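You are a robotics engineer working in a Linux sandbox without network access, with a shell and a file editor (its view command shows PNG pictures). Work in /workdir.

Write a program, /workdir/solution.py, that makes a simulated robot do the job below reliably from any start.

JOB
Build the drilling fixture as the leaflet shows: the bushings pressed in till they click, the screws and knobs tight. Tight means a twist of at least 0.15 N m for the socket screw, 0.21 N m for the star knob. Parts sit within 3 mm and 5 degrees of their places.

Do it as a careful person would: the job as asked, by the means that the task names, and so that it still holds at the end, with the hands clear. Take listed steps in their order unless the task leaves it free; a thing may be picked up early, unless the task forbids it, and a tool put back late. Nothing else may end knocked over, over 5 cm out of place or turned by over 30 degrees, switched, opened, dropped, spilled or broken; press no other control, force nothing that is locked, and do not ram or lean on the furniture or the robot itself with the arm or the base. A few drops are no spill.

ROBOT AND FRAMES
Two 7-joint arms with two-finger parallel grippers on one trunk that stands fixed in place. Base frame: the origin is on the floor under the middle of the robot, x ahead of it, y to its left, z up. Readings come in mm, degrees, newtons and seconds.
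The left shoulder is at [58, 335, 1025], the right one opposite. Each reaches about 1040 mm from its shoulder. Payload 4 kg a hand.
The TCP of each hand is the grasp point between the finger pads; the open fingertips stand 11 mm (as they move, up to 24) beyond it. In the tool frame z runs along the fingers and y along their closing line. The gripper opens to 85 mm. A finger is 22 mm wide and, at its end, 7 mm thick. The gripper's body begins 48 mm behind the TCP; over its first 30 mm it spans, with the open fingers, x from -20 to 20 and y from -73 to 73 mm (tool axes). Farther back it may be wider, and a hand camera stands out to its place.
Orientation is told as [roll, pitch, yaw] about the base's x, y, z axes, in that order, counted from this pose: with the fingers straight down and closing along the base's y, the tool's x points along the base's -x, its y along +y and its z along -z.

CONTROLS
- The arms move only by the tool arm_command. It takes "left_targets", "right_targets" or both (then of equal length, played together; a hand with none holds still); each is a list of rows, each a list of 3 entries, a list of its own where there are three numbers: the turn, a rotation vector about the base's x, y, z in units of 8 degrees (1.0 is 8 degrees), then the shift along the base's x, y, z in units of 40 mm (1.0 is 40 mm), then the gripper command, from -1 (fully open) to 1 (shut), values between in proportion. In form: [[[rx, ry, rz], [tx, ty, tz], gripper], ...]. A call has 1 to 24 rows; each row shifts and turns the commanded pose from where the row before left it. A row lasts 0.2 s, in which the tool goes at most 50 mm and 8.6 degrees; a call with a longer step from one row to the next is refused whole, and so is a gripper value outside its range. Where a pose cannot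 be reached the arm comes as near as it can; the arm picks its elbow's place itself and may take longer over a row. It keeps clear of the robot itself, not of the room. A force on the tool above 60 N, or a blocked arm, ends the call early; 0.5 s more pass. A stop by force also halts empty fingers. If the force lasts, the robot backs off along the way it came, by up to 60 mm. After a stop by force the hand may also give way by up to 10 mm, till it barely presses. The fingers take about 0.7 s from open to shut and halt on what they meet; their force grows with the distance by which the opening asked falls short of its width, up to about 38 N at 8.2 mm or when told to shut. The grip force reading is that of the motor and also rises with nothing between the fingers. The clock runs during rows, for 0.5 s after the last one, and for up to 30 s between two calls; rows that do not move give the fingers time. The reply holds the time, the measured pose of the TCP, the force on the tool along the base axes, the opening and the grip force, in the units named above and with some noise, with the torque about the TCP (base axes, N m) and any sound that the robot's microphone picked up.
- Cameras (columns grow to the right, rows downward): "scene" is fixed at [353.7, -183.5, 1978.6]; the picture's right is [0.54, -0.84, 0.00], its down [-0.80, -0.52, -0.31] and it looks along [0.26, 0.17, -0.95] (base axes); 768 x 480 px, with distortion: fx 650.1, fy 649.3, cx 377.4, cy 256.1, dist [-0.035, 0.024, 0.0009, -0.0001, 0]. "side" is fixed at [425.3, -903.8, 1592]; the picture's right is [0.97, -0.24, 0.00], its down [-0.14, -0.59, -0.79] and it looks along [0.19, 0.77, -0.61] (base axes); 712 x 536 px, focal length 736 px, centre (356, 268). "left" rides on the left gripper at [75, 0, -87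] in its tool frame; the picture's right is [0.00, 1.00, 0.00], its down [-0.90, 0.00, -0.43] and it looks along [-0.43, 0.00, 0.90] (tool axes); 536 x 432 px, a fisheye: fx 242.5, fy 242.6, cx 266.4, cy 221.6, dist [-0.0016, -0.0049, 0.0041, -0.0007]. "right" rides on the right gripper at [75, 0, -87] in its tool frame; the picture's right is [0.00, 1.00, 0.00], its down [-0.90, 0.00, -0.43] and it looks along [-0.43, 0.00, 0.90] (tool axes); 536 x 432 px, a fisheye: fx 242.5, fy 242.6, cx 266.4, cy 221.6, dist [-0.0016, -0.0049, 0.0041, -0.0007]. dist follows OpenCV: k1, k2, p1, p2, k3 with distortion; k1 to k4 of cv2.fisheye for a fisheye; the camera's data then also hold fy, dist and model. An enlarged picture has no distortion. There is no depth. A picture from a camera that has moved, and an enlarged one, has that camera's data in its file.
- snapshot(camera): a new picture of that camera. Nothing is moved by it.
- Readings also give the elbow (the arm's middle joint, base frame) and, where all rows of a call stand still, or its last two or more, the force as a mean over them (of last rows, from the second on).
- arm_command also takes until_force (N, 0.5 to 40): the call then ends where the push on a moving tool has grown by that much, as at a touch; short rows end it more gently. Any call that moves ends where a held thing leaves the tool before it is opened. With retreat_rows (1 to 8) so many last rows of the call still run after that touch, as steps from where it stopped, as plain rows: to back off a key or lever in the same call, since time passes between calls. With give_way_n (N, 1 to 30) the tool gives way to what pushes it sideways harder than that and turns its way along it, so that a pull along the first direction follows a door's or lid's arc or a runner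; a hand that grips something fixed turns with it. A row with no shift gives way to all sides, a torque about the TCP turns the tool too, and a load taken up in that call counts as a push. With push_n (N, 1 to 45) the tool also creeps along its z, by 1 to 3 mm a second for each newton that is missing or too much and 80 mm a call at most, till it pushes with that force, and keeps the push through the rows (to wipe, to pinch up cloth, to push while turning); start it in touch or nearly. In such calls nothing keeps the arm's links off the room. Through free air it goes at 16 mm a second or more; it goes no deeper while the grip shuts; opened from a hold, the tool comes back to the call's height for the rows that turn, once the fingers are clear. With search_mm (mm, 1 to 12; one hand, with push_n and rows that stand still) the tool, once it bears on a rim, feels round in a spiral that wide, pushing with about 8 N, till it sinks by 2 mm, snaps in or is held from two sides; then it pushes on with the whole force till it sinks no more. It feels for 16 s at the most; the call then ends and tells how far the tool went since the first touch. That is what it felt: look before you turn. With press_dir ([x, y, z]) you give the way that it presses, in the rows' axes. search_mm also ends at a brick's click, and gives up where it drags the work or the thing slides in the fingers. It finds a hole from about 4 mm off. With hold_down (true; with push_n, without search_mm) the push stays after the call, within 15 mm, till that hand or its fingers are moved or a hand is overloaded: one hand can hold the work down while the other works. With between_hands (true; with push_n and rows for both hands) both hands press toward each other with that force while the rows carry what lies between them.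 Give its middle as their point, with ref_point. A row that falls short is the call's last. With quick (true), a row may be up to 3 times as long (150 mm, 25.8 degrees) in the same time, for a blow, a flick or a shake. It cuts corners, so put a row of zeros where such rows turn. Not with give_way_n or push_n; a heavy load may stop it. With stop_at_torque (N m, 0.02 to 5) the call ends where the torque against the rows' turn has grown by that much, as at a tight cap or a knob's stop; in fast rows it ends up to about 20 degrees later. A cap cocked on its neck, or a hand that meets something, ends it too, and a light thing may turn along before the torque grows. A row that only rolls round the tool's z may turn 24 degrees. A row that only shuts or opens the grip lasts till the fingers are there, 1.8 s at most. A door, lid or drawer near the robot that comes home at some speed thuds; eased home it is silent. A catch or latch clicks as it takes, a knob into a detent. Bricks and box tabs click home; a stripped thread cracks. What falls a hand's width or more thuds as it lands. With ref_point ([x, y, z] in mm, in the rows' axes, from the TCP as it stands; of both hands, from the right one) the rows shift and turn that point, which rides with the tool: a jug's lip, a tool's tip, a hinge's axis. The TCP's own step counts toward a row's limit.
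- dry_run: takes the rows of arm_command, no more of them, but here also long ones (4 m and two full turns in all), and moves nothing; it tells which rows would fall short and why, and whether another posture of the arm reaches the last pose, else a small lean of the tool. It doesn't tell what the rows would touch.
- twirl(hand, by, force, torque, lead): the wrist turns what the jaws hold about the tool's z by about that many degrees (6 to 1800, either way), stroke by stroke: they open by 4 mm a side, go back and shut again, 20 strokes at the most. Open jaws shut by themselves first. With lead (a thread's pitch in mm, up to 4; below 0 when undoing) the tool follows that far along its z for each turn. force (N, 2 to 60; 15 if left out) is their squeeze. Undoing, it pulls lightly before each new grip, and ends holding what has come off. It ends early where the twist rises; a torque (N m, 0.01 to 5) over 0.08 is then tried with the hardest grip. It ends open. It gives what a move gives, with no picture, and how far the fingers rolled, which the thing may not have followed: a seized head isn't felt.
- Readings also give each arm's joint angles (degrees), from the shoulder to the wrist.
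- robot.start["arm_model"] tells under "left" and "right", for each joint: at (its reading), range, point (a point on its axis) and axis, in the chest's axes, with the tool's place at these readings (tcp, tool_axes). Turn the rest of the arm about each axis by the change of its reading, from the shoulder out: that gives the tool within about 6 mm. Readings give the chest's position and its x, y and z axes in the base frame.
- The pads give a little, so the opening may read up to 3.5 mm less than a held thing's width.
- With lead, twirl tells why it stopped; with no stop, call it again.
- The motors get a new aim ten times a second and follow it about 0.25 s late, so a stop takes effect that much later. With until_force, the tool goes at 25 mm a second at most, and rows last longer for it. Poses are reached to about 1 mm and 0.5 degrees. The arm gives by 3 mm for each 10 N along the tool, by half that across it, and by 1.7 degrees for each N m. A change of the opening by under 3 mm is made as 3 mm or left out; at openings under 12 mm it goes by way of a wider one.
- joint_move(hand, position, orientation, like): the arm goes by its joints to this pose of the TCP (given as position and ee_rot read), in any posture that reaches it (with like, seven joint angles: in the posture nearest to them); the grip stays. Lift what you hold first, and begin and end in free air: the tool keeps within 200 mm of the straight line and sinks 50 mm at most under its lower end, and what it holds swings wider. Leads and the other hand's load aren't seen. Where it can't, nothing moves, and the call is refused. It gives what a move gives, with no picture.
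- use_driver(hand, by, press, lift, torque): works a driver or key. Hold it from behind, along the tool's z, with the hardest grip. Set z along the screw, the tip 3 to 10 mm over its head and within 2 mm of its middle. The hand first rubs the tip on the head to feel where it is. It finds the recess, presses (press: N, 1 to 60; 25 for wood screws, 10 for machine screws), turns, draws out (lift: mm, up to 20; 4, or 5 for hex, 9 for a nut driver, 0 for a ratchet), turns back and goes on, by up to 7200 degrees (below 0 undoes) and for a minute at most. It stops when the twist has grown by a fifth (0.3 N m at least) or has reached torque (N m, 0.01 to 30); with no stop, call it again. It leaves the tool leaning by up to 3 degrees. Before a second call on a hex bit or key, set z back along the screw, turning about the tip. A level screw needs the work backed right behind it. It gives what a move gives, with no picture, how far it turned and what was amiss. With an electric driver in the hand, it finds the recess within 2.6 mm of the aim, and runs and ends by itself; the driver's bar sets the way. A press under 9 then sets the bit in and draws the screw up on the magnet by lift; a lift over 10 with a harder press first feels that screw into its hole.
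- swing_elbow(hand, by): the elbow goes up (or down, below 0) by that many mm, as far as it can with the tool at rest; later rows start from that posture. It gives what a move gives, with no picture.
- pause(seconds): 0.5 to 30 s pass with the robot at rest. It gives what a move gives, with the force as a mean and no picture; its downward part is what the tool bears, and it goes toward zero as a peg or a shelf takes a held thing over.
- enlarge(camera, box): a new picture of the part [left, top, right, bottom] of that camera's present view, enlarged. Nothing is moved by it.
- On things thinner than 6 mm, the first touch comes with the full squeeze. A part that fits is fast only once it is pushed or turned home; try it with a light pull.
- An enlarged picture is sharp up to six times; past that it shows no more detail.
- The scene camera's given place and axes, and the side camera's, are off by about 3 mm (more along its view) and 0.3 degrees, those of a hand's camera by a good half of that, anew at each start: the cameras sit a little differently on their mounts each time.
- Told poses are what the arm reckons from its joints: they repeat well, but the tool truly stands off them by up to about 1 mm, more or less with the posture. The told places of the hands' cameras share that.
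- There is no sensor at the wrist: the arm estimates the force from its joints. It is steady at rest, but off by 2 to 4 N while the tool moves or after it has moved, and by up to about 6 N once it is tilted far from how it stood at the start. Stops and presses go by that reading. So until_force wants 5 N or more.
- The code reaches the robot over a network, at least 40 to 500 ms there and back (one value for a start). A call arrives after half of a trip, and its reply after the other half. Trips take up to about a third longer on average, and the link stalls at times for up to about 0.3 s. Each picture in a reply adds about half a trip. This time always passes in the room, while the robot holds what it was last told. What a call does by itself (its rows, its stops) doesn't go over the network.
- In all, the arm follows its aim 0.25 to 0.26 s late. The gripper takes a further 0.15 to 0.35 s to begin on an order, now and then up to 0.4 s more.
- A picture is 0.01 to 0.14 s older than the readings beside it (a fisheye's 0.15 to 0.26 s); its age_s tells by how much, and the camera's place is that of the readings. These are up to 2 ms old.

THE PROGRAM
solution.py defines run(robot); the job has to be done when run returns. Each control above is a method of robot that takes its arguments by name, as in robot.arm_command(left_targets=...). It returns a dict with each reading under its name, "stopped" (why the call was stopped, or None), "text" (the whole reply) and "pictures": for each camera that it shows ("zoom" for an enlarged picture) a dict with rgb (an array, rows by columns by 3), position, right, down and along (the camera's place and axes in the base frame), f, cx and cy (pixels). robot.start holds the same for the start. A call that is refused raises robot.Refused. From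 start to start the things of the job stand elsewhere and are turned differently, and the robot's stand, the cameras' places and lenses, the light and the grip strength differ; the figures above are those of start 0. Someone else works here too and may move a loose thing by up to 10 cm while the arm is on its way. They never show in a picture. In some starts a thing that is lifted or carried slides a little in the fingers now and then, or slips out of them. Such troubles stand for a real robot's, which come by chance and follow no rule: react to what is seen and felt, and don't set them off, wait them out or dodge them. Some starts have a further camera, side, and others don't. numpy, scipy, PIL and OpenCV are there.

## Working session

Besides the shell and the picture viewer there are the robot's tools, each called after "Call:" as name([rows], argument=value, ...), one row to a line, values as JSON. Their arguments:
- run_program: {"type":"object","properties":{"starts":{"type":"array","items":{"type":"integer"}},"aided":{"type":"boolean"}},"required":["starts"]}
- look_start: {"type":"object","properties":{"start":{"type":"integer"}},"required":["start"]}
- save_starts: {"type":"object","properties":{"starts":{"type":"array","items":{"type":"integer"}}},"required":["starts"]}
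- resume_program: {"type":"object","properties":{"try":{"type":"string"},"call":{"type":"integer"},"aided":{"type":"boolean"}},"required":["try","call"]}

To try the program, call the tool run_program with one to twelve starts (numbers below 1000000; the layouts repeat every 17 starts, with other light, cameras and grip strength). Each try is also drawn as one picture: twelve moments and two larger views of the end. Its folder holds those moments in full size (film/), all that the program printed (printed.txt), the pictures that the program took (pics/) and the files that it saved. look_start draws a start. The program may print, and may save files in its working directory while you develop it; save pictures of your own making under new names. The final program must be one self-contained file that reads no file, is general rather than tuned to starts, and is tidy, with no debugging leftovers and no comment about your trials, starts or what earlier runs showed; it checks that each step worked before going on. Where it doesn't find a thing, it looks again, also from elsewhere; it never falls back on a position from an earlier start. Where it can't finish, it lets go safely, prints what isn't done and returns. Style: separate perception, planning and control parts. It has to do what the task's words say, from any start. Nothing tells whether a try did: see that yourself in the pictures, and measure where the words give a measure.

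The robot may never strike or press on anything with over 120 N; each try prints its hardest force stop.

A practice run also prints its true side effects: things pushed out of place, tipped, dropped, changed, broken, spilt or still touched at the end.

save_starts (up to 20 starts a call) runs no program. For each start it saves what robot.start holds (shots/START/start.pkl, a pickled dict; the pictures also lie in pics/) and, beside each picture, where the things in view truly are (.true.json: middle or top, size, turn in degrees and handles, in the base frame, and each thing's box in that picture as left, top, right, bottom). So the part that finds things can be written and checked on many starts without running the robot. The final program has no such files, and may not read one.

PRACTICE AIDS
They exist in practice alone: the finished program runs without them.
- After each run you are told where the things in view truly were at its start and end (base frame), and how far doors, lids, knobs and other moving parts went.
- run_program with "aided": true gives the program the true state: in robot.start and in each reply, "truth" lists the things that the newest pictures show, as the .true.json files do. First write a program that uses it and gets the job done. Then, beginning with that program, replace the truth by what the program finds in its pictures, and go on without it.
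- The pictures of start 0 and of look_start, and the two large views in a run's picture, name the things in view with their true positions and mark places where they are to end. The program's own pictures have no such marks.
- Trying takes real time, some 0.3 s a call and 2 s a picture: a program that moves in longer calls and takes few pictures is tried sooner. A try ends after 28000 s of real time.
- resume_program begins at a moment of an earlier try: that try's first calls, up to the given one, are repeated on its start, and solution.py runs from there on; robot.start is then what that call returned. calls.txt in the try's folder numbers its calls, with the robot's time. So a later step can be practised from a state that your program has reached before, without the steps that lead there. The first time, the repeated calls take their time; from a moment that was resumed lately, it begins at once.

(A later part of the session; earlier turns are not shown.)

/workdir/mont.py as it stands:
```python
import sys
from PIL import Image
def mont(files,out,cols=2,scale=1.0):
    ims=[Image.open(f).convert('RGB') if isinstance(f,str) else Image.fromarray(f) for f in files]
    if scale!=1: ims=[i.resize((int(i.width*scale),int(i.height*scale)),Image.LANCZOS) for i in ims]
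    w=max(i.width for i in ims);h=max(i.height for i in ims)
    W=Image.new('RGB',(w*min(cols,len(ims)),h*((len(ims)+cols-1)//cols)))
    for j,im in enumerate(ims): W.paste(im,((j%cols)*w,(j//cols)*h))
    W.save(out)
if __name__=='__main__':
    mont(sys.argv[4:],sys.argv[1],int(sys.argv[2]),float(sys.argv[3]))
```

```bash
cd /workdir; cat src/g_job.py exp/dev_tail.py exp/part1.py exp/off.py
```

```text
class Job:
    def __init__(self, robot):
        self.rig, self.world = Rig(robot), World()
        self.lookout = Lookout(self.rig, self.world)
        self.parts = {}
        self.finished = set()
        self.base_home = None

    @property
    def base(self):
        return self.world.the(BASE).pose

    def build(self):
        self.lookout.get_bearings()
        self.mount(BRIDGE_SEAT)
        for seat in SCREW_SEATS:
            self.mount(seat)
        self.persist(self.draw_base_near, 5)
        for seat in SCREW_SEATS:
            self.persist(partial(self.tighten, seat))
        for seat in BUSHING_SEATS:
            self.mount(seat)
            self.persist(partial(self.press, seat))
        self.mount(FENCE_SEAT)
        for seat in KNOB_SEATS:
            self.mount(seat)
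            self.persist(partial(self.tighten, seat))
        self.mount(PIN_SEAT)
        self.persist(partial(self.press, PIN_SEAT))

    def persist(self, step, attempts=3):
        """Repeats a step until it tells that it is done; the last of so many setbacks is passed on."""
        for _ in range(attempts + 6):
            try:
                if step():
                    return
            except Setback as setback:
                print(f"Setback: {setback}.")
                attempts -= 1
                self.let_go()
                if attempts == 0:
                    raise
        raise Setback("a step leads nowhere")

    def let_go(self):
        """Lays down what the hands hold and takes them off the work."""
        for hand in self.rig.hands:
            thing = hand.load
            if thing is not None and hand.holds_something():
                with suppress(Setback):
                    hand.partner.retire(self.world)
                    self.lay_down(hand, plan_put_aside(hand.arm, thing, hand.grasp, self.world))
            self.world.forget(thing)
            hand.load = None
            with suppress(Setback):
                if hand.opening == 0:
                    hand.set_opening(hand.gap + 12)
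                if hand_room(hand.pose, hand.gap, self.world) < 25:
                    hand.rise()

    def mount(self, seat):
        tried = []
        self.persist(partial(self.advance, seat, tried), 7)

    def advance(self, seat, tried):
        """Takes a part to its seat or, failing that, to a better place; tells whether it is seated."""
        self.lookout.review()
        if not self.world.loose(seat.kind):
            self.lookout.search(seat.kind)
        goal = seat.pose(self.base, seat.release)
        thing = max(self.world.loose(seat.kind), key=lambda t: t.middle @ self.base[:3, 1] * seat.place[1])
        hand, transfer = self.fetch(thing, goal, tried)
        if transfer.fitting:
            self.insert(hand, seat, transfer.put)
        else:
            self.lay_down(hand, transfer.put)
        return transfer.fitting

    def fetch(self, thing, goal, tried, keep_free=()):
        """Measures a part, plans its next transfer and picks it up."""
        arm = plan_transfer(thing, goal, self.world, self.rig.arms, keep_free, tried).arm
        self.lookout.clear_view()
        self.lookout.measure(thing, self.rig.hand_of(arm) if arm else self.lookout.nearest_hand(thing.middle))
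        transfer = plan_transfer(thing, goal, self.world, self.rig.arms, keep_free, tried)
        if transfer.arm is None:
            raise Setback(f"the fingers cannot get at the {thing.kind.name}")
        hand, grasp = self.rig.hand_of(transfer.arm), transfer.grasp
        tried.append(transfer.pick)
        hand.partner.retire(self.world)
        hand.set_opening(grasp.opening)
        hand.travel(shifted(transfer.pick, HOVER * UP), self.world)
        thing.pose = self.lookout.confirm(thing, hand) @ transfer.pick @ inverse(grasp.tool)
        self.take_hold(hand, thing.pose @ grasp.tool, apply(thing.pose, thing.kind.shape.corners)[:, 2].max())
        if not 0.5 * grasp.width < hand.gap < grasp.opening - 1:
            raise Setback(f"the fingers missed the {thing.kind.name}")
        hand.load, hand.grasp = thing, replace(grasp, tool=inverse(thing.pose) @ hand.pose)
        hand.rise()
        return hand, transfer

    @staticmethod
    def reach_down(hand, tool, top):
        """Lowers the open fingers past the top of a thing to a pose."""
        tips = apply(tool, [(x, 0, tip_reach(hand.gap)) for x in (-11, 11)])
        above = shifted(tool, np.clip(top + 3 - tips[:, 2].min(), 0, HOVER) * UP)
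        if hand.creep(above, 5):
            hand.trim(above, apply(above, 20 * UP))
            hand.creep(tool)
        if pose_gap(hand.pose, tool)[0] > 2.5:
            raise Setback("the fingers met something on their way down")

    def take_hold(self, hand, tool, top):
        self.reach_down(hand, tool, top)
        hand.set_opening(0)

    def lay_down(self, hand, tool):
        if tool is None:
            raise Setback("there is no room to lay a part down")
        thing = hand.load
        hand.travel(shifted(tool, HOVER * UP), self.world)
        if hand.creep(shifted(tool, 15 * UP), 5):
            hand.creep(shifted(tool, -1.2 * UP))
        hand.set_opening(hand.gap + 9)
        thing.pose = self.world.without(thing).settle(thing.kind, thing.pose)
        hand.rise()

    def insert(self, hand, seat, tool):
        """Brings the held part over its seat, lines it up under the eyes of both hands and lets it in."""
        thing, lookout = hand.load, self.lookout
        hand.travel(shifted(tool, (seat.entry + 18 - seat.release) * UP), self.world)
        watched_base = lookout.post_watcher(hand, seat.pose(self.base, seat.entry)[:3, 3])
        base = lookout.base_seen_by(hand)
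        agreed = base @ inverse(watched_base)
        self.line_up(hand, seat, base, agreed)
        hand.creep(shifted(hand.pose, (seat.pose(base, seat.release) - thing.pose)[2, 3] * UP), 1.5)
        height = (thing.pose - seat.pose(base))[2, 3]
        if height > max(seat.release + 2, seat.entry - 5 if seat.kind.small else 0):
            hand.rise(seat.entry + 8 - height)
            raise Setback(f"the {seat.name} does not go in")
        hand.set_opening(hand.gap + 9)
        hand.rise(30)
        thing.pose = shifted(thing.pose, (min(seat.rest, height) - height) * UP)
        over = lookout.seated(seat, thing, lookout.pair_of_views(thing, hand, agreed), base)
        if over is None:
            self.world.forget(thing)
            raise Setback(f"the {seat.name} is not in its seat")
        thing.pose, thing.built_in = seat.pose(self.base) @ over, True
        self.parts[seat] = thing
        if seat.rest == 0:
            self.finished.add(seat)

    def line_up(self, hand, seat, base, agreed):
        """Moves the held part until both cameras show it just over its seat."""
        thing = hand.load
        ends = np.outer((1, -1), EY * (0 if seat.kind.small else 90)) + thing.kind.shape.corners[:, 2].min() * UP
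        for _ in range(5):
            self.lookout.measure_load(hand, agreed)
            wanted = upright_like(thing.pose, seat.pose(base, seat.entry + 4), seat.kind)
            miss = apply(thing.pose, ends) - apply(wanted, ends)
            if np.linalg.norm(miss * (1, 1, 0.4), axis=1).max() < 0.65 and pose_gap(thing.pose, wanted)[1] < 1.5:
                return
            tool = wanted @ hand.grasp.tool
            lowest = shifted(tool, (seat.release - seat.entry - 4) * UP)
            if np.isinf(hand.arm.strain(tool)) or hand_room(lowest, hand.gap, self.world.without(thing)) < -1:
                raise Setback(f"the {seat.name} sits badly in the fingers")
            hand.glide(shifted(tool, max(miss[:, 2].min() - 3, 0) * UP), 8)
            hand.trim(tool, apply(wanted, ends))
        raise Setback(f"the {seat.name} does not keep still in the fingers")

    def draw_base_near(self):
        """Slides the base to where the upright hands reach all of it, after clearing the way."""
        self.lookout.review()
        if self.base_home is None:
            self.base_home = self.base
        return self.slide_base(plan_work_place(self.world, self.rig.arms), 8)

    def put_base_back(self):
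        self.lookout.review()
        return self.slide_base(self.base_home, 5)

    def slide_base(self, goal, tolerance):
        """Moves a part out of the base's way or else the base by its bridge; tells whether it was there."""
        if max(pose_gap(self.base, goal)) < tolerance:
            return True
        swept = [Thing(BASE, pose) for pose in line(self.base, goal, 50)]
        for thing in [t for kind in PARTS for t in self.world.loose(kind)]:
            if room(apply(thing.pose, thing.kind.shape.points), World(swept)) < 8:
                hand, transfer = self.fetch(thing, None, [], swept)
                self.lay_down(hand, transfer.put)
                return False
        bridge = self.parts[BRIDGE_SEAT]
        transfer = plan_slide(bridge, goal @ inverse(self.base), self.world, self.rig.arms)
        if transfer.arm is None:
            raise Setback("the fingers cannot get at the bridge")
        hand = self.rig.hand_of(transfer.arm)
        hand.set_opening(transfer.grasp.opening)
        hand.travel(shifted(transfer.pick, HOVER * UP), self.world)
        self.take_hold(hand, transfer.pick, bridge.pose[2, 3] + 26)
        start = hand.pose
        hand.creep(transfer.put, 5, 22)
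        self.world.move_base(levelled(hand.pose @ inverse(start) @ self.base))
        hand.set_opening(transfer.grasp.opening + 4)
        hand.rise()
        return False

    def hover_over(self, seat, opening):
        """Brings a hand upright over a seated part; gives the hand and the part's pose as it sees it."""
        thing = self.parts[seat]
        arm = min(self.rig.arms, key=lambda a: length(a.shoulder - thing.middle))
        hand = self.rig.hand_of(arm)
        hand.partner.retire(self.world)
        hand.set_opening(opening)
        hand.travel(arm.aimed(seat.pose(self.base, seat.kind.shape.corners[:, 2].max() + 58)[:3, 3], -UP, 0), self.world)
        base = self.lookout.base_seen_by(hand)
        over = self.lookout.seated(seat, thing, [hand.camera.look_at(thing)], base)
        if over is None:
            raise Setback(f"the {seat.name} is not in its seat")
        thing.pose = seat.pose(self.base) @ over
        return hand, seat.pose(base) @ over, over[2, 3]

    def press(self, seat):
        """Presses a bushing till it clicks, or the pin till it is down; tells whether it is home."""
        hand, pose, height = self.hover_over(seat, 0)
        if height < 0.8 and (seat in self.finished or seat.kind is PIN):
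            self.finished.add(seat)
            return True
        top = apply(pose, seat.kind.shape.corners[:, 2].max() * UP)
        touching = hand.arm.aimed(top + tip_reach(0) * UP, -UP, 0)
        hand.glide(shifted(touching, 5 * UP), 10)
        clicks = self.rig.clicks
        hand.creep(shifted(touching, -(height + 5) * UP), 1.5)
        for force in (25, 45, 45):
            if self.rig.clicks == clicks:
                hand.follow([hand.pose] * 10, push_n=force)
        for _ in range(4):
            if self.rig.clicks == clicks and hand.reading("contact_force")[2] < 53:
                hand.follow([shifted(hand.pose, -1.2 * UP)] * 3)
        hand.rise()
        if self.rig.clicks > clicks:
            self.finished.add(seat)
        elif seat.kind is not PIN:
            raise Setback(f"the {seat.name} has not clicked")
        return False

    def tighten(self, seat):
        """Turns a screw or a knob down its thread with the fingers."""
        width, depth = (31.1, 11) if seat.kind is KNOB else (13, 6.3)
        hand, pose, height = self.hover_over(seat, width + 10)
        top = apply(pose, seat.kind.shape.corners[:, 2].max() * UP)
        tools = [pose_of(top + (tip_reach(width) - depth) * UP, turn(spin * UP) @ levelled(pose)[:3, :3] @ FINGERS_DOWN)
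                 for spin in range(0, 360, 60)]
        tool = min(tools, key=lambda one: abs(hand.arm.twist(one)))
        hand.glide(shifted(tool, 25 * UP))
        self.reach_down(hand, tool, top[2])
        for _ in range(5):
            reply = self.rig.do("twirl", hand=hand.name, by=1200, force=30, lead=1.25, torque=0.3)
            if reply["stopped"]:
                break
        self.twist_held(hand, width)
        hand.rise()
        hand, pose, height = self.hover_over(seat, width + 10)
        if height > 1:
            raise Setback(f"the {seat.name} has not gone down")
        self.finished.add(seat)
        return True

    def twist_held(self, hand, width):
        for k in range(2):
            hand.set_opening(0)
            t0 = hand.reading("torque")[2]
            start = hand.pose
            hand.follow([turned(start, turn(-a * UP)) for a in np.arange(1, 13) * 0.5], stop_at_torque=0.3)
            hand.follow([hand.pose] * 3)
            t1 = hand.reading("torque")[2]
            hand.set_opening(width + 10)
            hand.follow([hand.pose] * 3)
            t2 = hand.reading("torque")[2]
            print("twist", t0, t1, t2, pose_gap(start, hand.pose))

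    def finish(self):
        if self.base_home is not None:
            try:
                self.persist(self.put_base_back)
            except Setback:
                print("Not done: the base is not back in its place.")
        with suppress(Setback):
            self.lookout.clear_view()
        undone = [seat.name for seat in SEATS if seat not in self.finished]
        print(f"Not done: {', '.join(undone)}." if undone else "The drilling fixture is built.")


def run(robot):
    job = Job(robot)
    try:
        job.build()
    except Setback as setback:
        print(f"Giving up: {setback}.")
        job.let_go()
    job.finish()


# ---- development wrapper (not part of the final program) ----
import builtins, pickle, time, traceback
np.set_printoptions(precision=2, suppress=True, linewidth=200)
_LOG = open('log.txt', 'w'); _REC = []; _ST = {'n': 0, 't': 0, 'depth': 0, 'truth': {}}
def log(*a): builtins.print('[%d %.0fs]' % (_ST['n'], _ST['t']), *a, file=_LOG, flush=True)
def print(*a): log('PRINT', *a); builtins.print('[%d]' % _ST['n'], str(' '.join(map(str, a)))[:160])
def _p(p): return '%s t%.1f y%.1f' % (p[:3, 3].round(1), angle_between(p[:3, 2], UP), np.degrees(np.arctan2(p[1, 0], p[0, 0])))
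_do = Rig.do
def _do2(self, control, **a):
    _ST['n'] += 1
    try: r = _do(self, control, **a)
    except Setback as e: log('  REFUSED', e); raise
    _ST['t'] = r.get('t', _ST['t'])
    h = a.get('hand') or ('left' if 'left_targets' in a else 'right')
    ex = {k: str(v)[:200] for k, v in r.items() if not k.startswith(('left_', 'right_', 'chest', 'left joints', 'right joints', 'stopped in')) and k not in ('text', 't', 'truth', 'pictures', 'stopped', 'arm_model')}
    if control == 'enlarge': _ST['truth'] = r.get('truth')
    elif control == 'dry_run':
        if any('fall short' in k for k in r): log('  DRY', ex)
    else:
        o = {k: v for k, v in a.items() if 'targets' not in k and k not in ('hand', 'position', 'orientation', 'like')}
        log('   .', control[:5], h[0], len(a.get(h + '_targets', [])), o or '', r[h + '_position'], r[h + '_ee_rot'], 'F', r[h + '_contact_force'], 'T', r[h + '_torque'], 'g', r[h + '_finger_gap'], 'q', np.round(r[h + '_joint angles']).astype(int), ('STOP ' + str(r['stopped'])[:90]) if r['stopped'] else '', ex or '')
    return r
Rig.do = _do2
_vi = View.__init__
def _vi2(self, picture, camera, focus, hands=()):
    _vi(self, picture, camera, focus, hands); self.n, self.focus, self.truth = _ST['n'], focus, _ST['truth']
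    self.meta = {k: picture[k] for k in ('f', 'cx', 'cy')}
View.__init__ = _vi2
def _enc(x):
    if isinstance(x, View): return ('view', x.n, x.meta, x.camera.copy(), x.focus, _enc(x.hands), x.truth)
    if isinstance(x, Kind): return ('kind', x.name, round(2 * x.shape.solids[0].bounds[0][1]))
    if isinstance(x, Thing): return ('thing', _enc(x.kind), x.pose.copy(), x.built_in)
    if isinstance(x, World): return ('world', _enc(x.things))
    if isinstance(x, Arm): return ('arm', x.name)
    if isinstance(x, Transfer): return None
    if isinstance(x, (list, tuple)): return [_enc(e) for e in x]
    return x
def _wrap(name, show):
    f = globals()[name]
    def g(*a):
        e = _enc(a) if _ST['depth'] == 0 else None
        _ST['depth'] += 1; t = time.process_time()
        try: r = f(*a)
        finally: _ST['depth'] -= 1
        if _ST['depth'] == 0:
            _REC.append((name, _ST['n'], e, _enc(r))); s = show(a, r)
            if s: log('  #%d' % (len(_REC) - 1), name, s, '(%.1fs)' % (time.process_time() - t))
        return r
    globals()[name] = g
def _d(k, a, b): return 'd%s a%.1f' % (apply(b, k.shape.middle) - apply(a, k.shape.middle), pose_gap(a, b)[1])
_wrap('fit', lambda a, r: a[0].name + ' ' + _p(r) + ' ' + _d(a[0], a[1], r))
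_wrap('refit', lambda a, r: '%s %.2f %s %s' % (a[0].name, r[0], _p(r[1]), _d(a[0], a[1], r[1])))
_wrap('credit', lambda a, r: '%s %.2f' % (a[0].name, r))
_wrap('agreement', lambda a, r: '%s %.2f' % (a[0].name, r))
_wrap('find', lambda a, r: '%s %s %s' % (a[0].name, np.array([s for s, _ in r[:3]]), _p(r[0][1])) if r and r[0][0] > .35 else '')
_wrap('plan_transfer', lambda a, r: 'NONE' if r.arm is None else '%s %s c%.1f fit=%d exact=%d w%.1f/%.1f pick %s put %s' % (a[0].kind.name, r.arm.name, r.cost, r.fitting, r.grasp.exact, r.grasp.width, r.grasp.opening, _p(r.pick), _p(r.put)))
_wrap('plan_route', lambda a, r: 'NONE' if r is None else '')
_wrap('solve_mount', lambda a, r: '%s %s base %s' % (r[0][:3, 3], turn_vector(r[0][:3, :3]), _p(r[1])))
def _trace(cls, *names):
    for name in names:
        def g(self, *a, f=getattr(cls, name), name=name):
            log('>>', name, *[getattr(x, 'name', None) or x.kind.name for x in a if isinstance(x, (Seat, Thing, Hand, Kind))])
            r = f(self, *a)
            if name == 'seated': log('  SEATED', a[0].name, None if r is None else _p(r))
            return r
        setattr(cls, name, g)
_trace(Job, 'advance', 'fetch', 'lay_down', 'insert', 'slide_base', 'press', 'tighten', 'let_go')
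_trace(Lookout, 'calibrate', 'review', 'search', 'measure', 'confirm', 'measure_load', 'seated')
_run = run
def run(robot):
    t = time.time()
    try: _run(robot)
    except Exception: print('CRASH'); log(traceback.format_exc()); builtins.print(traceback.format_exc()[-700:])
    pickle.dump(_REC, open('rec.pkl', 'wb')); print('real %.0f cpu %.0f sim %.0f' % (time.time() - t, time.process_time(), _ST['t']))
def _b(self):
    self.lookout.get_bearings(); self.mount(BRIDGE_SEAT); self.mount(SCREW_SEATS[0])
Job.build = _b
_pe = Job.persist
Job.persist = lambda self, step, attempts=3: _pe(self, step, 1)
import sys,pickle,glob,time; sys.path.insert(0,'/workdir')
for f in sorted(glob.glob('/workdir/src/[a-d]_*.py')): exec(compile(open(f).read(),f,'exec'))
from mont import mont
np.set_printoptions(precision=2,suppress=True,linewidth=200)
R0=np.diag([-1.,1,-1])
STARTS=(0,1,3,5,6,7,8,10,12,14,15,16)
def load(d):
    S=pickle.load(open(f'/workdir/runs/{d}/shots.pkl','rb'))
    for s in S:
        if s['rgb'].ndim<3: s['rgb']=cv2.imdecode(s['rgb'],1)
    return S
def tool(s,h=None):
    h=h or s['cam'];st=s['state'];return pose_of(st[h+'_position'],Rotation.from_euler('xyz',st[h+'_ee_rot'],degrees=True).as_matrix()@R0)
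def cam(s):
    return pose_of(s['position'],Rotation.from_matrix(np.stack([s['right'],s['down'],s['along']],1)).as_matrix())
def view(s,focus,C=None):
    if 'dist' in s:
        K=np.array([[s['f'],0,s['cx']-.5],[0,s['fy'],s['cy']-.5],[0,0,1]]);K2=K.copy();K2[1,1]=s['f'];s=dict(s,rgb=cv2.undistort(s['rgb'],K,s['dist'],None,K2))
    hands=[Thing(gripper(round(s['state'][h+'_finger_gap'])),tool(s,h)) for h in('left','right')]
    v=View(s,cam(s) if C is None else C,np.array(focus,float),hands);v.rgb=s['rgb'];return v
def draw(v,items,others=(),crop=None,size=300):
    k=2 if crop is None else 1
    im=(v.rgb if hasattr(v,'rgb') else (v.image*255).astype(np.uint8)).copy();o=np.zeros(2);k=1
    if crop is not None:
        c=v.project(np.array(crop[0],float));r=crop[1]*v.scale;k=size/2/r;o=c-r
        im=cv2.warpAffine(im,np.array([[k,0,-o[0]*k],[0,k,-o[1]*k]]),(size,size),flags=cv2.INTER_CUBIC)
    for kind,pose in items:
        for u in (Outline(kind,pose,v,others,250).pixels-o)*k: cv2.circle(im,(int(u[0]*16),int(u[1]*16)),10,(255,0,255),-1,cv2.LINE_AA,4)
    return im
def label(im,t): cv2.putText(im,t,(3,14),0,.45,(0,255,255),1,cv2.LINE_AA);return im
TN={'bushing bridge':BRIDGE,'fixture fence':FENCE,'stop pin':PIN,'socket screw':SCREW,'star knob':KNOB,'red drill bushing':RED,'yellow drill bushing':YELLOW,'green drill bushing':GREEN}
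def setup(st):
    S=load(f'009_start{st}');TR=S[0]['truth'];Y=[t for t in TR if 'red' in t['name']][0]['centre'][1]+195
    w=World();w.add(BENCH,pose_of([715,Y,740]));w.add(BOARD,pose_of([715,Y,749]));Bt=pose_of([725,Y,749]);w.add(BASE,Bt)
    t=[t for x in S for t in x['truth'] or [] if 'fixture leaflet' in t['name']][0]
    w.add(LEAFLET,pose_of([*t['centre'][:2],740],turn([0,0,t['yaw']+90]))@pose_of([-96.5,0,0]))
    sb=[s for s in S if s['tag']=='base'][0];vb=view(sb,Bt[:3,3])
    B=find(BASE,vb,World(w.things[:1]),Bt[:3,3],30)[0][1];B=fit(BASE,B,[vb],spread((5,5,15),.01,2),5)
    return S,TR,Y,w,Bt@inverse(B)@vb.camera
```

Call:
run_program(starts=[4,2,9])

```text
start 4: the program ran to its end; ended at 436 s after 237 calls; force stops 0; side effects: none; picture: runs/010_start4/film.png
truly, at the start (base frame, mm): bushing bridge middle [715.0, 100.0, 763.0], turned 0.0 degrees; fixture fence middle [715.0, 32.0, 767.0], turned 0.0 degrees; stop pin middle [747.0, -345.0, 773.0], turned -90.0 degrees; socket screw middle [565.0, -429.0, 754.0], turned -122.0 degrees; socket screw middle [698.0, -420.0, 754.0], turned -67.0 degrees; star knob middle [745.0, 157.0, 762.0], turned -27.0 degrees; star knob middle [814.0, 299.0, 753.0], turned -121.0 degrees; red drill bushing middle [705.0, -345.0, 770.0], turned -90.0 degrees; yellow drill bushing middle [610.0, -345.0, 770.0], turned -90.0 degrees; green drill bushing middle [657.0, -345.0, 770.0], turned -90.0 degrees; t-handle hex key middle [760.0, -435.0, 812.0], turned -90.0 degrees; fixture parts board middle [715.0, -150.0, 769.0], turned -90.0 degrees; drilling fixture base middle [725.0, -150.0, 777.0], turned -90.0 degrees
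truly, at the end (base frame, mm): bushing bridge middle [705.0, -150.0, 796.0], turned -90.0 degrees; fixture fence middle [715.0, 32.0, 767.0], turned 0.0 degrees; stop pin middle [747.0, -345.0, 773.0], turned -90.0 degrees; socket screw middle [565.0, -429.0, 754.0], turned -122.0 degrees; socket screw middle [705.0, -70.0, 801.0], turned 168.0 degrees; star knob middle [745.0, 157.0, 762.0], turned -27.0 degrees; star knob middle [814.0, 299.0, 753.0], turned -121.0 degrees; red drill bushing middle [705.0, -345.0, 770.0], turned -90.0 degrees; yellow drill bushing middle [610.0, -345.0, 770.0], turned -90.0 degrees; green drill bushing middle [657.0, -345.0, 770.0], turned -90.0 degrees
[237] Not done: left screw, right screw, red bushing, yellow bushing, green bushing, fence, left knob, right knob, stop pin.
[237] real 431 cpu 121 sim 436

start 2: the program ran to its end; ended at 296 s after 180 calls; force stops 0; side effects: none; picture: runs/010_start2/film.png
truly, at the start (base frame, mm): bushing bridge middle [613.0, 281.0, 754.0], turned -140.0 degrees; fixture fence middle [715.0, 82.0, 767.0], turned 0.0 degrees; stop pin middle [747.0, -295.0, 773.0], turned -90.0 degrees; socket screw middle [618.0, -388.0, 754.0], turned -165.0 degrees; socket screw middle [619.0, -168.0, 754.0], turned 144.0 degrees; star knob middle [555.0, 23.0, 762.0], turned -76.0 degrees; star knob middle [793.0, 246.0, 762.0], turned -56.0 degrees; red drill bushing middle [705.0, -295.0, 770.0], turned -90.0 degrees; yellow drill bushing middle [610.0, -295.0, 770.0], turned -90.0 degrees; green drill bushing middle [657.0, -295.0, 770.0], turned -90.0 degrees; t-handle hex key middle [760.0, -385.0, 812.0], turned -90.0 degrees; drilling fixture base middle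 [725.0, -100.0, 777.0], turned -90.0 degrees
truly, at the end (base frame, mm): bushing bridge middle [705.0, -100.0, 796.0], turned -90.0 degrees; fixture fence middle [715.0, 82.0, 767.0], turned 0.0 degrees; stop pin middle [747.0, -295.0, 773.0], turned -90.0 degrees; socket screw middle [618.0, -388.0, 754.0], turned -165.0 degrees; socket screw middle [705.0, -20.0, 801.0], turned -163.0 degrees; star knob middle [555.0, 23.0, 762.0], turned -76.0 degrees; star knob middle [793.0, 246.0, 762.0], turned -56.0 degrees; red drill bushing middle [705.0, -295.0, 770.0], turned -90.0 degrees; yellow drill bushing middle [610.0, -295.0, 770.0], turned -90.0 degrees; green drill bushing middle [657.0, -295.0, 770.0], turned -90.0 degrees
[180] Not done: left screw, right screw, red bushing, yellow bushing, green bushing, fence, left knob, right knob, stop pin.
[180] real 305 cpu 72 sim 296

start 9: the program ran to its end; ended at 435 s after 212 calls; force stops 0; side effects: none; picture: runs/010_start9/film.png
truly, at the start (base frame, mm): bushing bridge middle [655.0, 201.0, 756.0], turned -107.0 degrees; fixture fence middle [715.0, 32.0, 767.0], turned 0.0 degrees; stop pin middle [747.0, -345.0, 773.0], turned -90.0 degrees; socket screw middle [584.0, -228.0, 754.0], turned 158.0 degrees; socket screw middle [856.0, -71.0, 754.0], turned -95.0 degrees; star knob middle [796.0, 247.0, 753.0], turned -166.0 degrees; star knob middle [558.0, -2.0, 762.0], turned -120.0 degrees; red drill bushing middle [705.0, -345.0, 770.0], turned -90.0 degrees; yellow drill bushing middle [610.0, -345.0, 770.0], turned -90.0 degrees; green drill bushing middle [657.0, -345.0, 770.0], turned -90.0 degrees; drilling fixture base middle [725.0, -150.0, 777.0], turned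 -90.0 degrees; t-handle hex key middle [760.0, -435.0, 812.0], turned -90.0 degrees; fixture parts board middle [715.0, -150.0, 769.0], turned -90.0 degrees
truly, at the end (base frame, mm): bushing bridge middle [705.0, -150.0, 796.0], turned -90.0 degrees; fixture fence middle [715.0, 32.0, 767.0], turned 0.0 degrees; stop pin middle [747.0, -345.0, 773.0], turned -90.0 degrees; socket screw middle [584.0, -228.0, 754.0], turned 158.0 degrees; socket screw middle [705.0, -70.0, 801.0], turned 165.0 degrees; star knob middle [796.0, 247.0, 753.0], turned -166.0 degrees; star knob middle [558.0, -2.0, 762.0], turned -120.0 degrees; red drill bushing middle [705.0, -345.0, 770.0], turned -90.0 degrees; yellow drill bushing middle [610.0, -345.0, 770.0], turned -90.0 degrees; green drill bushing middle [657.0, -345.0, 770.0], turned -90.0 degrees
[212] Not done: left screw, right screw, red bushing, yellow bushing, green bushing, fence, left knob, right knob, stop pin.
[212] real 386 cpu 95 sim 435
```

```bash
cd /workdir; grep -v '^\S* \S*    \. ' runs/010_start4/log.txt | cut -c1-200 | head -230
```

```text
[7 18s]   #2 find base [0.8  0.43 0.36] [ 716.8 -156.   750.3] t0.1 y-0.0 (4.7s)
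[8 18s]   #3 fit base [ 714.7 -153.6  756.8] t0.0 y-0.0 d[-2.15  2.37  6.52] a0.0 (0.0s)
[8 18s]   #4 fit base [ 714.6 -153.6  757. ] t0.0 y180.0 d[-2.23  2.41  6.71] a0.0 (0.0s)
[8 18s]   #5 agreement base 0.82 (0.0s)
[8 18s]   #6 agreement base 0.47 (0.0s)
[8 18s]   #7 agreement base 0.82 (0.0s)
[8 18s]   #8 find parts board [0.81 0.54 0.26] [ 704.4 -152.8  756.6] t0.1 y-0.1 (1.3s)
[8 18s]   #9 find leaflet [0.91 0.35 0.28] [ 954.  -206.1  746.2] t0.2 y-6.8 (9.0s)
[8 18s] >> calibrate left
[12 42s]   #11 fit base [ 724.  -151.9  750. ] t0.2 y0.1 d[ 9.2   1.73 -6.84] a0.2 (0.1s)
[12 42s]   #12 agreement base 0.80 (0.0s)
[15 46s]   #14 fit base [ 724.2 -150.1  747.3] t0.1 y0.1 d[ 9.46  3.54 -9.5 ] a0.1 (0.1s)
[15 46s]   #15 agreement base 0.81 (0.0s)
[19 54s]   #17 fit base [ 724.2 -150.1  749.3] t0.0 y0.1 d[ 9.51  3.57 -7.48] a0.1 (0.1s)
[19 54s]   #18 agreement base 0.80 (0.0s)
[22 59s]   #20 fit base [ 725.1 -149.5  749.6] t0.2 y0.1 d[10.37  4.12 -7.25] a0.2 (0.1s)
[22 59s]   #21 agreement base 0.80 (0.0s)
[22 59s]   #22 solve_mount [-0.23 -0.97 -0.61] [ 0.02  0.01 -0.02] base [ 724.5 -150.5  749.6] t0.0 y0.1 (0.0s)
[25 68s] >> calibrate right
[28 74s]   #25 fit base [ 725.4 -152.1  748.9] t0.2 y-0.0 d[10.73  1.59 -7.92] a0.2 (0.1s)
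[28 74s]   #26 agreement base 0.83 (0.0s)
[31 78s]   #28 fit base [ 723.2 -150.3  748.7] t0.1 y0.1 d[ 8.6   3.32 -8.15] a0.2 (0.1s)
[31 78s]   #29 agreement base 0.81 (0.0s)
[35 86s]   #31 fit base [ 724.  -149.2  748.1] t0.1 y0.1 d[ 9.33  4.33 -8.68] a0.2 (0.1s)
[35 86s]   #32 agreement base 0.78 (0.0s)
[38 90s]   #34 fit base [ 726.  -148.   749.4] t0.2 y0.1 d[11.25  5.62 -7.37] a0.2 (0.1s)
[38 90s]   #35 agreement base 0.82 (0.0s)
[38 90s]   #36 solve_mount [ 0.5  -1.44 -0.64] [0.06 0.06 0.01] base [ 725.2 -149.9  749.3] t0.0 y0.1 (0.0s)
[42 98s]   #38 fit parts board [ 714.4 -149.4  749.5] t0.0 y-0.0 d[-0.19 -0.11  0.  ] a0.0 (0.0s)
[43 98s]   #39 fit leaflet [ 962.8 -201.5  740.5] t0.0 y-6.2 d[-0.6   0.63  0.  ] a0.5 (0.0s)
[43 98s] >> advance bridge
[43 98s] >> review
[44 98s]   #40 refit base 0.82 [ 724.9 -150.2  749.5] t0.0 y0.1 d[-0.03  0.02  0.  ] a0.0 (0.0s)
[54 98s]   #41 find bridge [0.73 0.55 0.49] [714.9  99.5 756.4] t0.0 y90.1 (0.7s)
[54 98s]   #44 find bridge [0.77 0.54 0.4 ] [714.8  99.5 756.1] t0.1 y90.1 (1.0s)
[54 98s]   #46 find bridge [0.86 0.63 0.47] [714.9  99.5 756.1] t0.1 y90.1 (1.0s)
[54 98s]   #50 find bridge [0.38 0.33 0.29] [789.4  99.5 755.2] t3.5 y-90.4 (0.5s)
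[55 98s]   #51 find bridge [0.97 0.75 0.07] [715.   99.5 755.9] t0.1 y90.1 (0.7s)
[55 98s]   #52 find fence [0.86 0.61 0.53] [715.3  31.5 756. ] t0.1 y90.1 (3.3s)
[55 98s]   #53 find fence [0.58 0.22 0.19] [ 715.3 -322.2  771.4] t0.1 y90.3 (2.8s)
[55 98s]   #54 find fence [0.46 0.36 0.31] [ 715.3 -322.3  771.4] t0.1 y90.3 (2.3s)
[55 98s]   #55 find fence [0.84 0.35 0.3 ] [715.4  31.5 756.3] t0.0 y90.1 (2.3s)
[55 98s]   #56 find fence [0.44 0.3  0.24] [ 715.2 -322.2  771.4] t0.1 y90.3 (2.2s)
[55 98s]   #57 find fence [0.86 0.54 0.5 ] [715.2  31.5 755.8] t0.1 y90.1 (2.5s)
[55 98s]   #59 find fence [0.57 0.48 0.47] [619.1 186.1 749.5] t0.1 y90.1 (0.5s)
[55 98s]   #60 find fence [0.42 0.34 0.21] [ 859.3 -363.5  749.5] t0.0 y0.1 (0.6s)
[55 98s]   #61 find fence [0.53 0.51 0.48] [753.  186.3 749.5] t0.1 y90.1 (0.7s)
[56 98s]   #62 find fence [0.85 0.2  0.18] [715.2  31.4 755.6] t0.1 y90.1 (0.4s)
[56 98s]   #66 find star knob [0.99 0.88 0.62] [744.4 156.5 749.4] t0.4 y3.1 (0.4s)
[56 98s]   #68 find star knob [0.97 0.95 0.62] [812.9 298.1 740.4] t0.3 y29.2 (0.5s)
[56 98s]   #72 find star knob [0.96 0.91 0.6 ] [813.  298.1 740.4] t0.3 y29.3 (0.5s)
[57 98s]   #73 find star knob [0.99 0.45 0.42] [744.6 156.5 749.4] t0.3 y3.2 (0.4s)
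[58 98s]   #74 find star knob [0.99 0.52 0.38] [813.  298.  740.4] t0.7 y28.7 (0.3s)
[58 98s]   #75 find green bushing [0.92 0.74 0.72] [ 657.3 -345.4  771.4] t0.3 y-4.8 (0.3s)
[58 98s]   #76 find green bushing [0.84 0.63 0.55] [ 657.2 -345.3  771.5] t0.9 y0.4 (0.3s)
[58 98s]   #77 find green bushing [0.97 0.66 0.48] [ 657.3 -345.3  771.5] t0.6 y-2.7 (0.3s)
[58 98s]   #79 find green bushing [0.94 0.64 0.48] [ 657.2 -345.3  771.5] t0.9 y-0.8 (0.4s)
[58 98s]   #81 find green bushing [0.93 0.56 0.46] [ 657.2 -345.2  771.5] t0.3 y2.8 (0.4s)
[59 98s]   #85 find green bushing [0.9  0.53 0.37] [ 657.4 -345.2  771.4] t0.2 y1.4 (0.4s)
[59 98s]   #87 find red bushing [0.95 0.6  0.44] [ 705.1 -345.   771.4] t0.7 y0.9 (0.3s)
[59 98s]   #88 find red bushing [0.97 0.61 0.47] [ 705.2 -345.1  771.4] t0.3 y-0.1 (0.3s)
[59 98s]   #90 find red bushing [0.96 0.61 0.5 ] [ 705.2 -345.   771.4] t0.7 y-1.8 (0.3s)
[60 98s]   #96 find red bushing [0.96 0.53 0.38] [ 705.3 -345.1  771.4] t0.0 y2.6 (0.4s)
[60 98s]   #97 find yellow bushing [0.9  0.42 0.39] [ 610.4 -345.6  771.4] t0.5 y-0.6 (0.5s)
[60 98s]   #99 find yellow bushing [0.89 0.59 0.4 ] [ 610.4 -345.6  771.4] t0.6 y2.4 (0.4s)
[60 98s]   #101 find yellow bushing [0.83 0.39 0.08] [ 610.3 -345.4  771.4] t0.5 y-0.5 (0.4s)
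[60 98s]   #103 find yellow bushing [0.47 0.41 0.41] [ 698.6 -794.4  751.5] t90.9 y-82.9 (0.4s)
[60 98s]   #105 find yellow bushing [0.48 0.41 0.29] [ 696.4 -793.3  751.4] t91.5 y-90.0 (0.5s)
[61 98s]   #107 find yellow bushing [0.95 0.61 0.43] [ 610.4 -345.4  771.4] t0.3 y1.4 (0.5s)
[61 98s]   #108 find stop pin [0.44 0.3  0.28] [ 704.4 -251.5  800.1] t103.5 y-91.9 (0.6s)
[61 98s]   #109 find stop pin [0.93 0.57 0.52] [ 747.  -344.8  771.4] t0.1 y-0.9 (0.7s)
[61 98s]   #110 find stop pin [0.92 0.56 0.53] [ 747.1 -344.9  771.4] t0.3 y-2.7 (0.6s)
[61 98s]   #112 find stop pin [0.92 0.56 0.52] [ 747.1 -344.8  771.4] t0.4 y-3.5 (0.5s)
[61 98s]   #114 find stop pin [0.5  0.48 0.33] [ 693.  -805.7  747.6] t91.0 y-173.2 (0.5s)
[61 98s]   #116 find stop pin [0.5  0.44 0.4 ] [ 705.9 -790.1  747.6] t90.6 y-83.4 (0.4s)
[62 98s]   #118 find stop pin [0.93 0.56 0.54] [ 747.1 -344.9  771.4] t0.4 y-2.0 (0.4s)
[62 98s]   #119 find socket screw [0.89 0.57 0.45] [ 560.2 -421.6  756. ] t83.5 y-146.7 (0.8s)
[62 98s]   #120 find socket screw [0.44 0.37 0.28] [ 538.2 -192.1  748.4] t179.7 y0.0 (0.7s)
[62 98s]   #121 find socket screw [0.87 0.66 0.61] [ 560.1 -421.5  756.1] t83.4 y-146.7 (0.8s)
[62 98s]   #122 find socket screw [0.52 0.5  0.48] [647.9  54.4 755.9] t84.9 y-0.4 (0.9s)
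[62 98s]   #123 find socket screw [0.83 0.67 0.58] [ 560.1 -421.4  756. ] t83.7 y-146.9 (0.7s)
[62 98s]   #124 find socket screw [0.48 0.36 0.32] [764.1  54.2 755.9] t84.7 y0.6 (0.7s)
[62 98s]   #125 find socket screw [0.73 0.4  0.4 ] [ 703.7 -413.3  756. ] t84.3 y134.1 (0.6s)
[62 98s]   #127 find socket screw [0.43 0.38 0.36] [ 867.4 -790.8  746.9] t84.7 y91.4 (0.6s)
[62 98s]   #128 find socket screw [0.45 0.28 0.2 ] [869.5 427.8 746.9] t84.4 y7.2 (0.6s)
[63 98s]   #129 find socket screw [0.86 0.42 0.4 ] [ 560.2 -421.5  756. ] t83.7 y-146.5 (0.4s)
[64 98s]   #130 find socket screw [0.56 0.39 0.33] [ 704.  -413.2  755.9] t84.5 y133.0 (0.4s)
[65 98s]   #131 find socket screw [0.37 0.36 0.29] [761.4  71.8 755.9] t84.7 y-165.6 (0.4s)
[66 98s]   #132 find socket screw [0.41 0.4  0.32] [647.9  53.1 755.9] t84.5 y-2.4 (0.3s)
[67 98s]   #133 find socket screw [0.41 0.35 0.34] [ 792.5 -782.4  746.9] t84.2 y-92.0 (0.4s)
[67 98s] >> fetch bridge
[67 98s]   #134 plan_transfer bridge right c2.1 fit=1 exact=1 w32.0/41.0 pick [708.5  99.5 780.9] t160.1 y0.1 put [ 704.9 -143.7  815. ] t160.0 y-89.9 (0.0s)
[67 98s] >> measure bridge right
[74 168s]   #137 find bridge [0.98 0.76 0.16] [716.4  99.7 756.7] t0.0 y90.1 (0.8s)
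[74 168s]   #138 fit bridge [716.2  99.6 756.6] t0.4 y90.1 d[1.22 0.17 0.71] a0.4 (0.1s)
[74 168s]   #139 fit bridge [716.2  99.6 756.6] t0.4 y90.1 d[-0.17 -0.05 -0.09] a0.4 (0.1s)
[74 168s]   #140 fit bridge [716.2  99.6 756.6] t0.4 y-89.9 d[-0.17  0.01  0.05] a0.3 (0.1s)
[74 168s]   #141 credit bridge 0.95 (0.0s)
[74 168s]   #142 credit bridge 0.95 (0.0s)
[74 168s]   #143 credit bridge 0.73 (0.0s)
[74 168s]   #144 refit bridge 0.95 [716.2  99.6 756.6] t0.4 y90.1 d[-0. -0.  0.] a0.0 (0.1s)
[74 168s]   #145 plan_transfer bridge right c2.1 fit=1 exact=1 w32.0/41.0 pick [709.7  99.6 781.4] t160.0 y0.1 put [ 704.9 -143.7  815. ] t160.0 y-89.9 (0.0s)
[77 174s] >> confirm bridge right
[78 174s]   #147 fit bridge [715.4  99.8 756.5] t0.0 y90.1 d[-0.84  0.21  0.  ] a0.0 (0.0s)
[78 174s]   #148 credit bridge 1.00 (0.0s)
[82 183s] >> insert right bridge
[88 197s]   #151 fit base [ 724.7 -150.2  749.4] t0.1 y0.1 d[-0.21 -0.01 -0.05] a0.1 (0.1s)
[88 197s]   #152 agreement base 0.78 (0.0s)
[89 197s]   #153 fit base [ 725.  -149.9  749.4] t0.1 y-0.0 d[ 0.06  0.29 -0.04] a0.2 (0.0s)
[89 197s]   #154 agreement base 0.80 (0.0s)
[89 197s] >> measure_load right
[91 197s]   #155 refit bridge 0.88 [ 706.1 -150.7  815.5] t0.1 y-0.2 d[-0.76  0.67 -0.8 ] a0.4 (0.1s)
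[102 210s] >> measure_load right
[104 210s]   #156 refit bridge 0.89 [ 704.6 -150.3  801. ] t0.2 y0.3 d[0.22 0.07 0.32] a0.4 (0.1s)
[115 221s] >> measure_load right
[117 221s]   #157 refit bridge 0.89 [ 705.  -150.4  801.2] t0.2 y0.1 d[-0.31 -0.15 -0.33] a0.2 (0.1s)
[122 228s] >> seated bridge bridge
[122 228s]   #158 refit bridge 0.92 [ 705.1 -150.1  789.5] t0.7 y0.1 d[-0.13  0.1   0.07] a0.5 (0.1s)
[122 228s]   SEATED bridge [ 0.1 -0.2  0.1] t0.7 y0.1
[122 228s] >> advance left screw
[122 228s] >> review
[129 244s]   #161 refit base 0.86 [ 724.9 -150.2  749.5] t0.0 y0.1 d[-0.01 -0.01  0.  ] a0.0 (0.0s)
[130 244s]   #162 fit fence [715.1  31.3 755.6] t0.8 y90.0 d[-0.02 -0.05  0.  ] a0.6 (0.0s)
[130 244s]   #163 credit fence 0.90 (0.0s)
[131 244s]   #164 fit star knob [744.7 156.5 749.4] t0.6 y3.2 d[0.02 0.   0.  ] a0.2 (0.0s)
[131 244s]   #165 credit star knob 1.00 (0.0s)
[132 244s]   #166 fit star knob [813.1 297.9 740.4] t1.1 y28.7 d[ 0.04 -0.04  0.  ] a0.4 (0.0s)
[132 244s]   #167 credit star knob 0.98 (0.0s)
[133 244s]   #168 fit green bushing [ 657.4 -345.2  771.4] t0.3 y1.5 d[0.01 0.01 0.  ] a0.1 (0.0s)
[133 244s]   #169 credit green bushing 0.94 (0.0s)
[134 244s]   #170 fit red bushing [ 705.2 -345.   771.4] t0.0 y2.7 d[-0.04  0.07  0.  ] a0.1 (0.0s)
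[134 244s]   #171 credit red bushing 0.96 (0.0s)
[135 244s]   #172 fit yellow bushing [ 610.4 -345.5  771.4] t0.3 y1.7 d[-0.02 -0.03  0.  ] a0.3 (0.0s)
[135 244s]   #173 credit yellow bushing 0.95 (0.0s)
[136 244s]   #174 fit stop pin [ 747.1 -344.8  771.4] t0.4 y-2.0 d[-0.01  0.01  0.  ] a0.1 (0.0s)
[136 244s]   #175 credit stop pin 0.94 (0.0s)
[137 244s]   #176 fit socket screw [ 560.1 -421.6  756. ] t83.9 y-146.5 d[ 0.01 -0.03  0.  ] a0.2 (0.0s)
[137 244s]   #177 credit socket screw 0.86 (0.0s)
[138 244s]   #178 fit socket screw [ 703.6 -413.   756.2] t82.7 y133.4 d[-0.28  0.13  0.  ] a1.8 (0.0s)
[138 244s]   #179 credit socket screw 0.62 (0.0s)
[138 244s] >> fetch socket screw
[138 244s]   #180 plan_transfer socket screw right c1.6 fit=0 exact=0 w34.5/39.5 pick [ 694.3 -416.3  775.9] t156.0 y-36.0 put [ 590.6 -275.   778.2] t170.2 y11.6 (11.2s)
[138 244s] >> measure socket screw right
[144 268s]   #183 find socket screw [0.4  0.39 0.29] [ 706.2 -416.6  756.1] t83.7 y131.9 (0.4s)
[144 268s]   #184 fit socket screw [ 704.  -413.2  754. ] t82.2 y138.9 d[ 0.69 -0.59 -2.3 ] a7.1 (0.1s)
[144 268s]   #185 fit socket screw [ 704.1 -413.2  754. ] t82.2 y138.9 d[-1.43  2.7  -2.33] a8.0 (0.1s)
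[144 268s]   #186 fit socket screw [ 691.  -425.   750.7] t85.0 y-58.2 d[-0.95  2.98 -5.08] a2.1 (0.1s)
[144 268s]   #187 credit socket screw 0.76 (0.0s)
[144 268s]   #188 credit socket screw 0.75 (0.0s)
[144 268s]   #189 credit socket screw 0.34 (0.0s)
[144 268s]   #190 refit socket screw 0.76 [ 704.1 -413.2  754.1] t81.6 y135.2 d[0.01 0.01 0.03] a23.8 (0.9s)
[144 268s]   #191 fit parts board [ 714.4 -149.3  749.5] t0.0 y-0.0 d[0.03 0.05 0.  ] a0.0 (0.1s)
[144 268s]   #192 plan_transfer socket screw right c4.8 fit=0 exact=1 w13.0/22.0 pick [ 698.5 -419.5  775. ] t131.6 y48.3 put [590.1 161.9 779.2] t134.5 y60.0 (30.3s)
[147 304s] >> confirm socket screw right
[148 304s]   #194 fit socket screw [ 704.6 -412.8  754.1] t81.6 y138.2 d[0.5  0.39 0.  ] a0.1 (0.0s)
[148 304s]   #195 credit socket screw 0.76 (0.0s)
[154 315s] >> lay_down right
[161 333s] >> advance left screw
[161 333s] >> review
[165 342s]   #198 refit base 0.87 [ 724.9 -150.2  749.5] t0.0 y0.1 d[-0.   -0.01  0.  ] a0.0 (0.0s)
[166 342s]   #199 fit fence [715.1  31.3 755.6] t0.8 y90.0 d[-0.03 -0.05  0.  ] a0.7 (0.0s)
[166 342s]   #200 credit fence 0.89 (0.0s)
[167 342s]   #201 fit star knob [744.7 156.5 749.4] t0.6 y3.2 d[ 0.02 -0.    0.  ] a0.3 (0.0s)
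[167 342s]   #202 credit star knob 0.99 (0.0s)
[168 342s]   #203 fit star knob [813.1 297.9 740.4] t1.1 y28.8 d[ 0.04 -0.02  0.  ] a0.4 (0.0s)
[168 342s]   #204 credit star knob 0.98 (0.0s)
[169 342s]   #205 fit green bushing [ 657.4 -345.2  771.4] t0.2 y1.4 d[ 0. -0.  0.] a0.1 (0.1s)
[169 342s]   #206 credit green bushing 0.92 (0.0s)
[170 342s]   #207 fit red bushing [ 705.2 -345.   771.4] t0.1 y2.7 d[-0.05  0.06  0.  ] a0.1 (0.0s)
[170 342s]   #208 credit red bushing 0.95 (0.0s)
[171 342s]   #209 fit yellow bushing [ 610.4 -345.5  771.4] t0.4 y1.6 d[-0.02 -0.04  0.  ] a0.3 (0.0s)
[171 342s]   #210 credit yellow bushing 0.95 (0.0s)
[172 342s]   #211 fit stop pin [ 747.1 -344.8  771.4] t0.5 y-2.0 d[-0.    0.01  0.  ] a0.1 (0.0s)
[172 342s]   #212 credit stop pin 0.94 (0.0s)
[173 342s]   #213 fit socket screw [ 560.1 -421.6  756. ] t83.8 y-146.4 d[ 0.01 -0.04  0.  ] a0.2 (0.0s)
[173 342s]   #214 credit socket screw 0.87 (0.0s)
[174 342s]   #215 fit socket screw [593.3 167.5 756.1] t83.2 y-122.6 d[-0.92 -1.62  0.  ] a1.6 (0.0s)
[174 342s]   #216 credit socket screw 0.75 (0.0s)
[174 342s] >> fetch socket screw
[174 342s]   #217 plan_transfer socket screw left c2.4 fit=1 exact=1 w13.0/22.0 pick [600.7 180.6 775.9] t135.9 y59.8 put [688.7 -61.  830.6] t140.0 y-29.9 (0.3s)
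[174 342s] >> measure socket screw left
[180 356s]   #220 find socket screw [0.82 0.51 0.32] [593.4 167.6 755.7] t83.6 y150.2 (0.4s)
[180 356s]   #221 fit socket screw [594.4 167.1 756.9] t83.0 y148.5 d[ 0.22 -1.98  0.84] a3.6 (0.1s)
[180 356s]   #222 fit socket screw [594.4 167.1 757. ] t82.8 y149.0 d[ 0.79 -0.36  1.17] a1.5 (0.1s)
[180 356s]   #223 fit socket screw [584.1 153.6 752.6] t90.9 y-35.2 d[-0.25  0.11 -2.4 ] a6.5 (0.1s)
[180 356s]   #224 credit socket screw 0.79 (0.0s)
[180 356s]   #225 credit socket screw 0.77 (0.0s)
[180 356s]   #226 credit socket screw 0.48 (0.0s)
[180 356s]   #227 refit socket screw 0.80 [594.5 167.2 756.8] t83.3 y148.1 d[ 0.04  0.06 -0.07] a2.9 (0.9s)
[180 356s]   #228 fit parts board [ 714.7 -149.4  749.5] t0.0 y-0.0 d[ 0.33 -0.1   0.  ] a0.0 (0.1s)
[180 356s]   #229 plan_transfer socket screw left c2.4 fit=1 exact=1 w13.0/22.0 pick [601.3 178.5 775.8] t135.7 y58.8 put [688.7 -61.  830.6] t140.0 y-29.9 (0.3s)
[183 365s] >> confirm socket screw left
[184 365s]   #231 fit socket screw [594.8 168.3 755.9] t84.3 y149.1 d[0.34 1.1  0.  ] a0.3 (0.0s)
[184 365s]   #232 credit socket screw 0.87 (0.0s)
[198 383s] >> insert left left screw
[203 394s]   #235 fit base [ 725.6 -150.1  749.9] t0.1 y0.0 d[0.74 0.01 0.47] a0.1 (0.0s)
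[203 394s]   #236 agreement base 0.87 (0.0s)
[204 394s]   #237 fit base [ 724.8 -150.8  750.1] t0.1 y0.1 d[-0.11 -0.64  0.67] a0.1 (0.1s)
[204 394s]   #238 agreement base 0.84 (0.0s)
[204 394s] >> measure_load left
[206 394s]   #239 refit socket screw 0.81 [703.9 -71.2 846. ] t2.1 y150.2 d[-0.23 -0.22 -1.21] a1.4 (0.1s)
[217 407s] >> measure_load left
[219 407s]   #240 refit socket screw 0.80 [705.3 -71.4 833.7] t0.4 y150.0 d[0.3  0.06 0.13] a0.2 (0.1s)
[221 410s] >> measure_load left
[223 410s]   #241 refit socket screw 0.84 [704.6 -71.1 833.9] t1.1 y150.0 d[-0.13 -0.75  0.41] a1.0 (0.1s)
[225 412s] >> measure_load left
[227 412s]   #242 refit socket screw 0.83 [704.8 -70.8 833.5] t1.1 y150.6 d[ 0.04  0.38 -0.12] a1.3 (0.9s)
[232 421s] >> seated left screw socket screw
[232 421s]   #243 refit socket screw 0.85 [704.5 -70.9 811.2] t1.0 y155.1 d[ 0.01 -0.26 -0.89] a4.8 (0.1s)
[232 421s]   SEATED left screw [-0.1 -0.   7.1] t1.0 y155.0
[237 436s] PRINT Not done: left screw, right screw, red bushing, yellow bushing, green bushing, fence, left knob, right knob, stop pin.
[237 436s] PRINT real 431 cpu 121 sim 436
```

```bash
cd /workdir; ls runs/010_start4; ls runs/010_start4/pics | head -20; head -30 runs/010_start4/calls.txt | cut -c1-150
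```

```text
calls.txt
film
film.png
log.txt
pics
printed.txt
rec.pkl
solution.py
000_left.json
000_left.png
000_right.json
000_right.png
000_scene.json
000_scene.png
000_side.json
000_side.png
010_zoom.json
010_zoom.png
011_zoom.json
011_zoom.png
018_zoom.json
018_zoom.png
022_zoom.json
022_zoom.png
027_zoom.json
027_zoom.png
031_zoom.json
031_zoom.png
1 0.2 s dry_run
2 5.4 s arm_command
3 5.7 s dry_run
4 11.2 s arm_command
5 12.2 s arm_command
6 17.6 s joint_move
7 17.8 s enlarge
8 23.0 s enlarge
9 33.9 s dry_run
10 39.4 s arm_command
11 42.2 s arm_command
12 42.5 s enlarge
13 43.0 s dry_run
14 46.5 s arm_command
15 46.8 s enlarge
16 47.3 s dry_run
17 52.9 s arm_command
18 54.5 s arm_command
19 54.7 s enlarge
20 55.2 s dry_run
21 58.9 s arm_command
22 59.1 s enlarge
23 59.6 s dry_run
24 65.2 s arm_command
25 67.8 s arm_command
26 68.1 s dry_run
27 73.7 s arm_command
28 74.0 s enlarge
29 74.5 s dry_run
30 78.0 s arm_command
```

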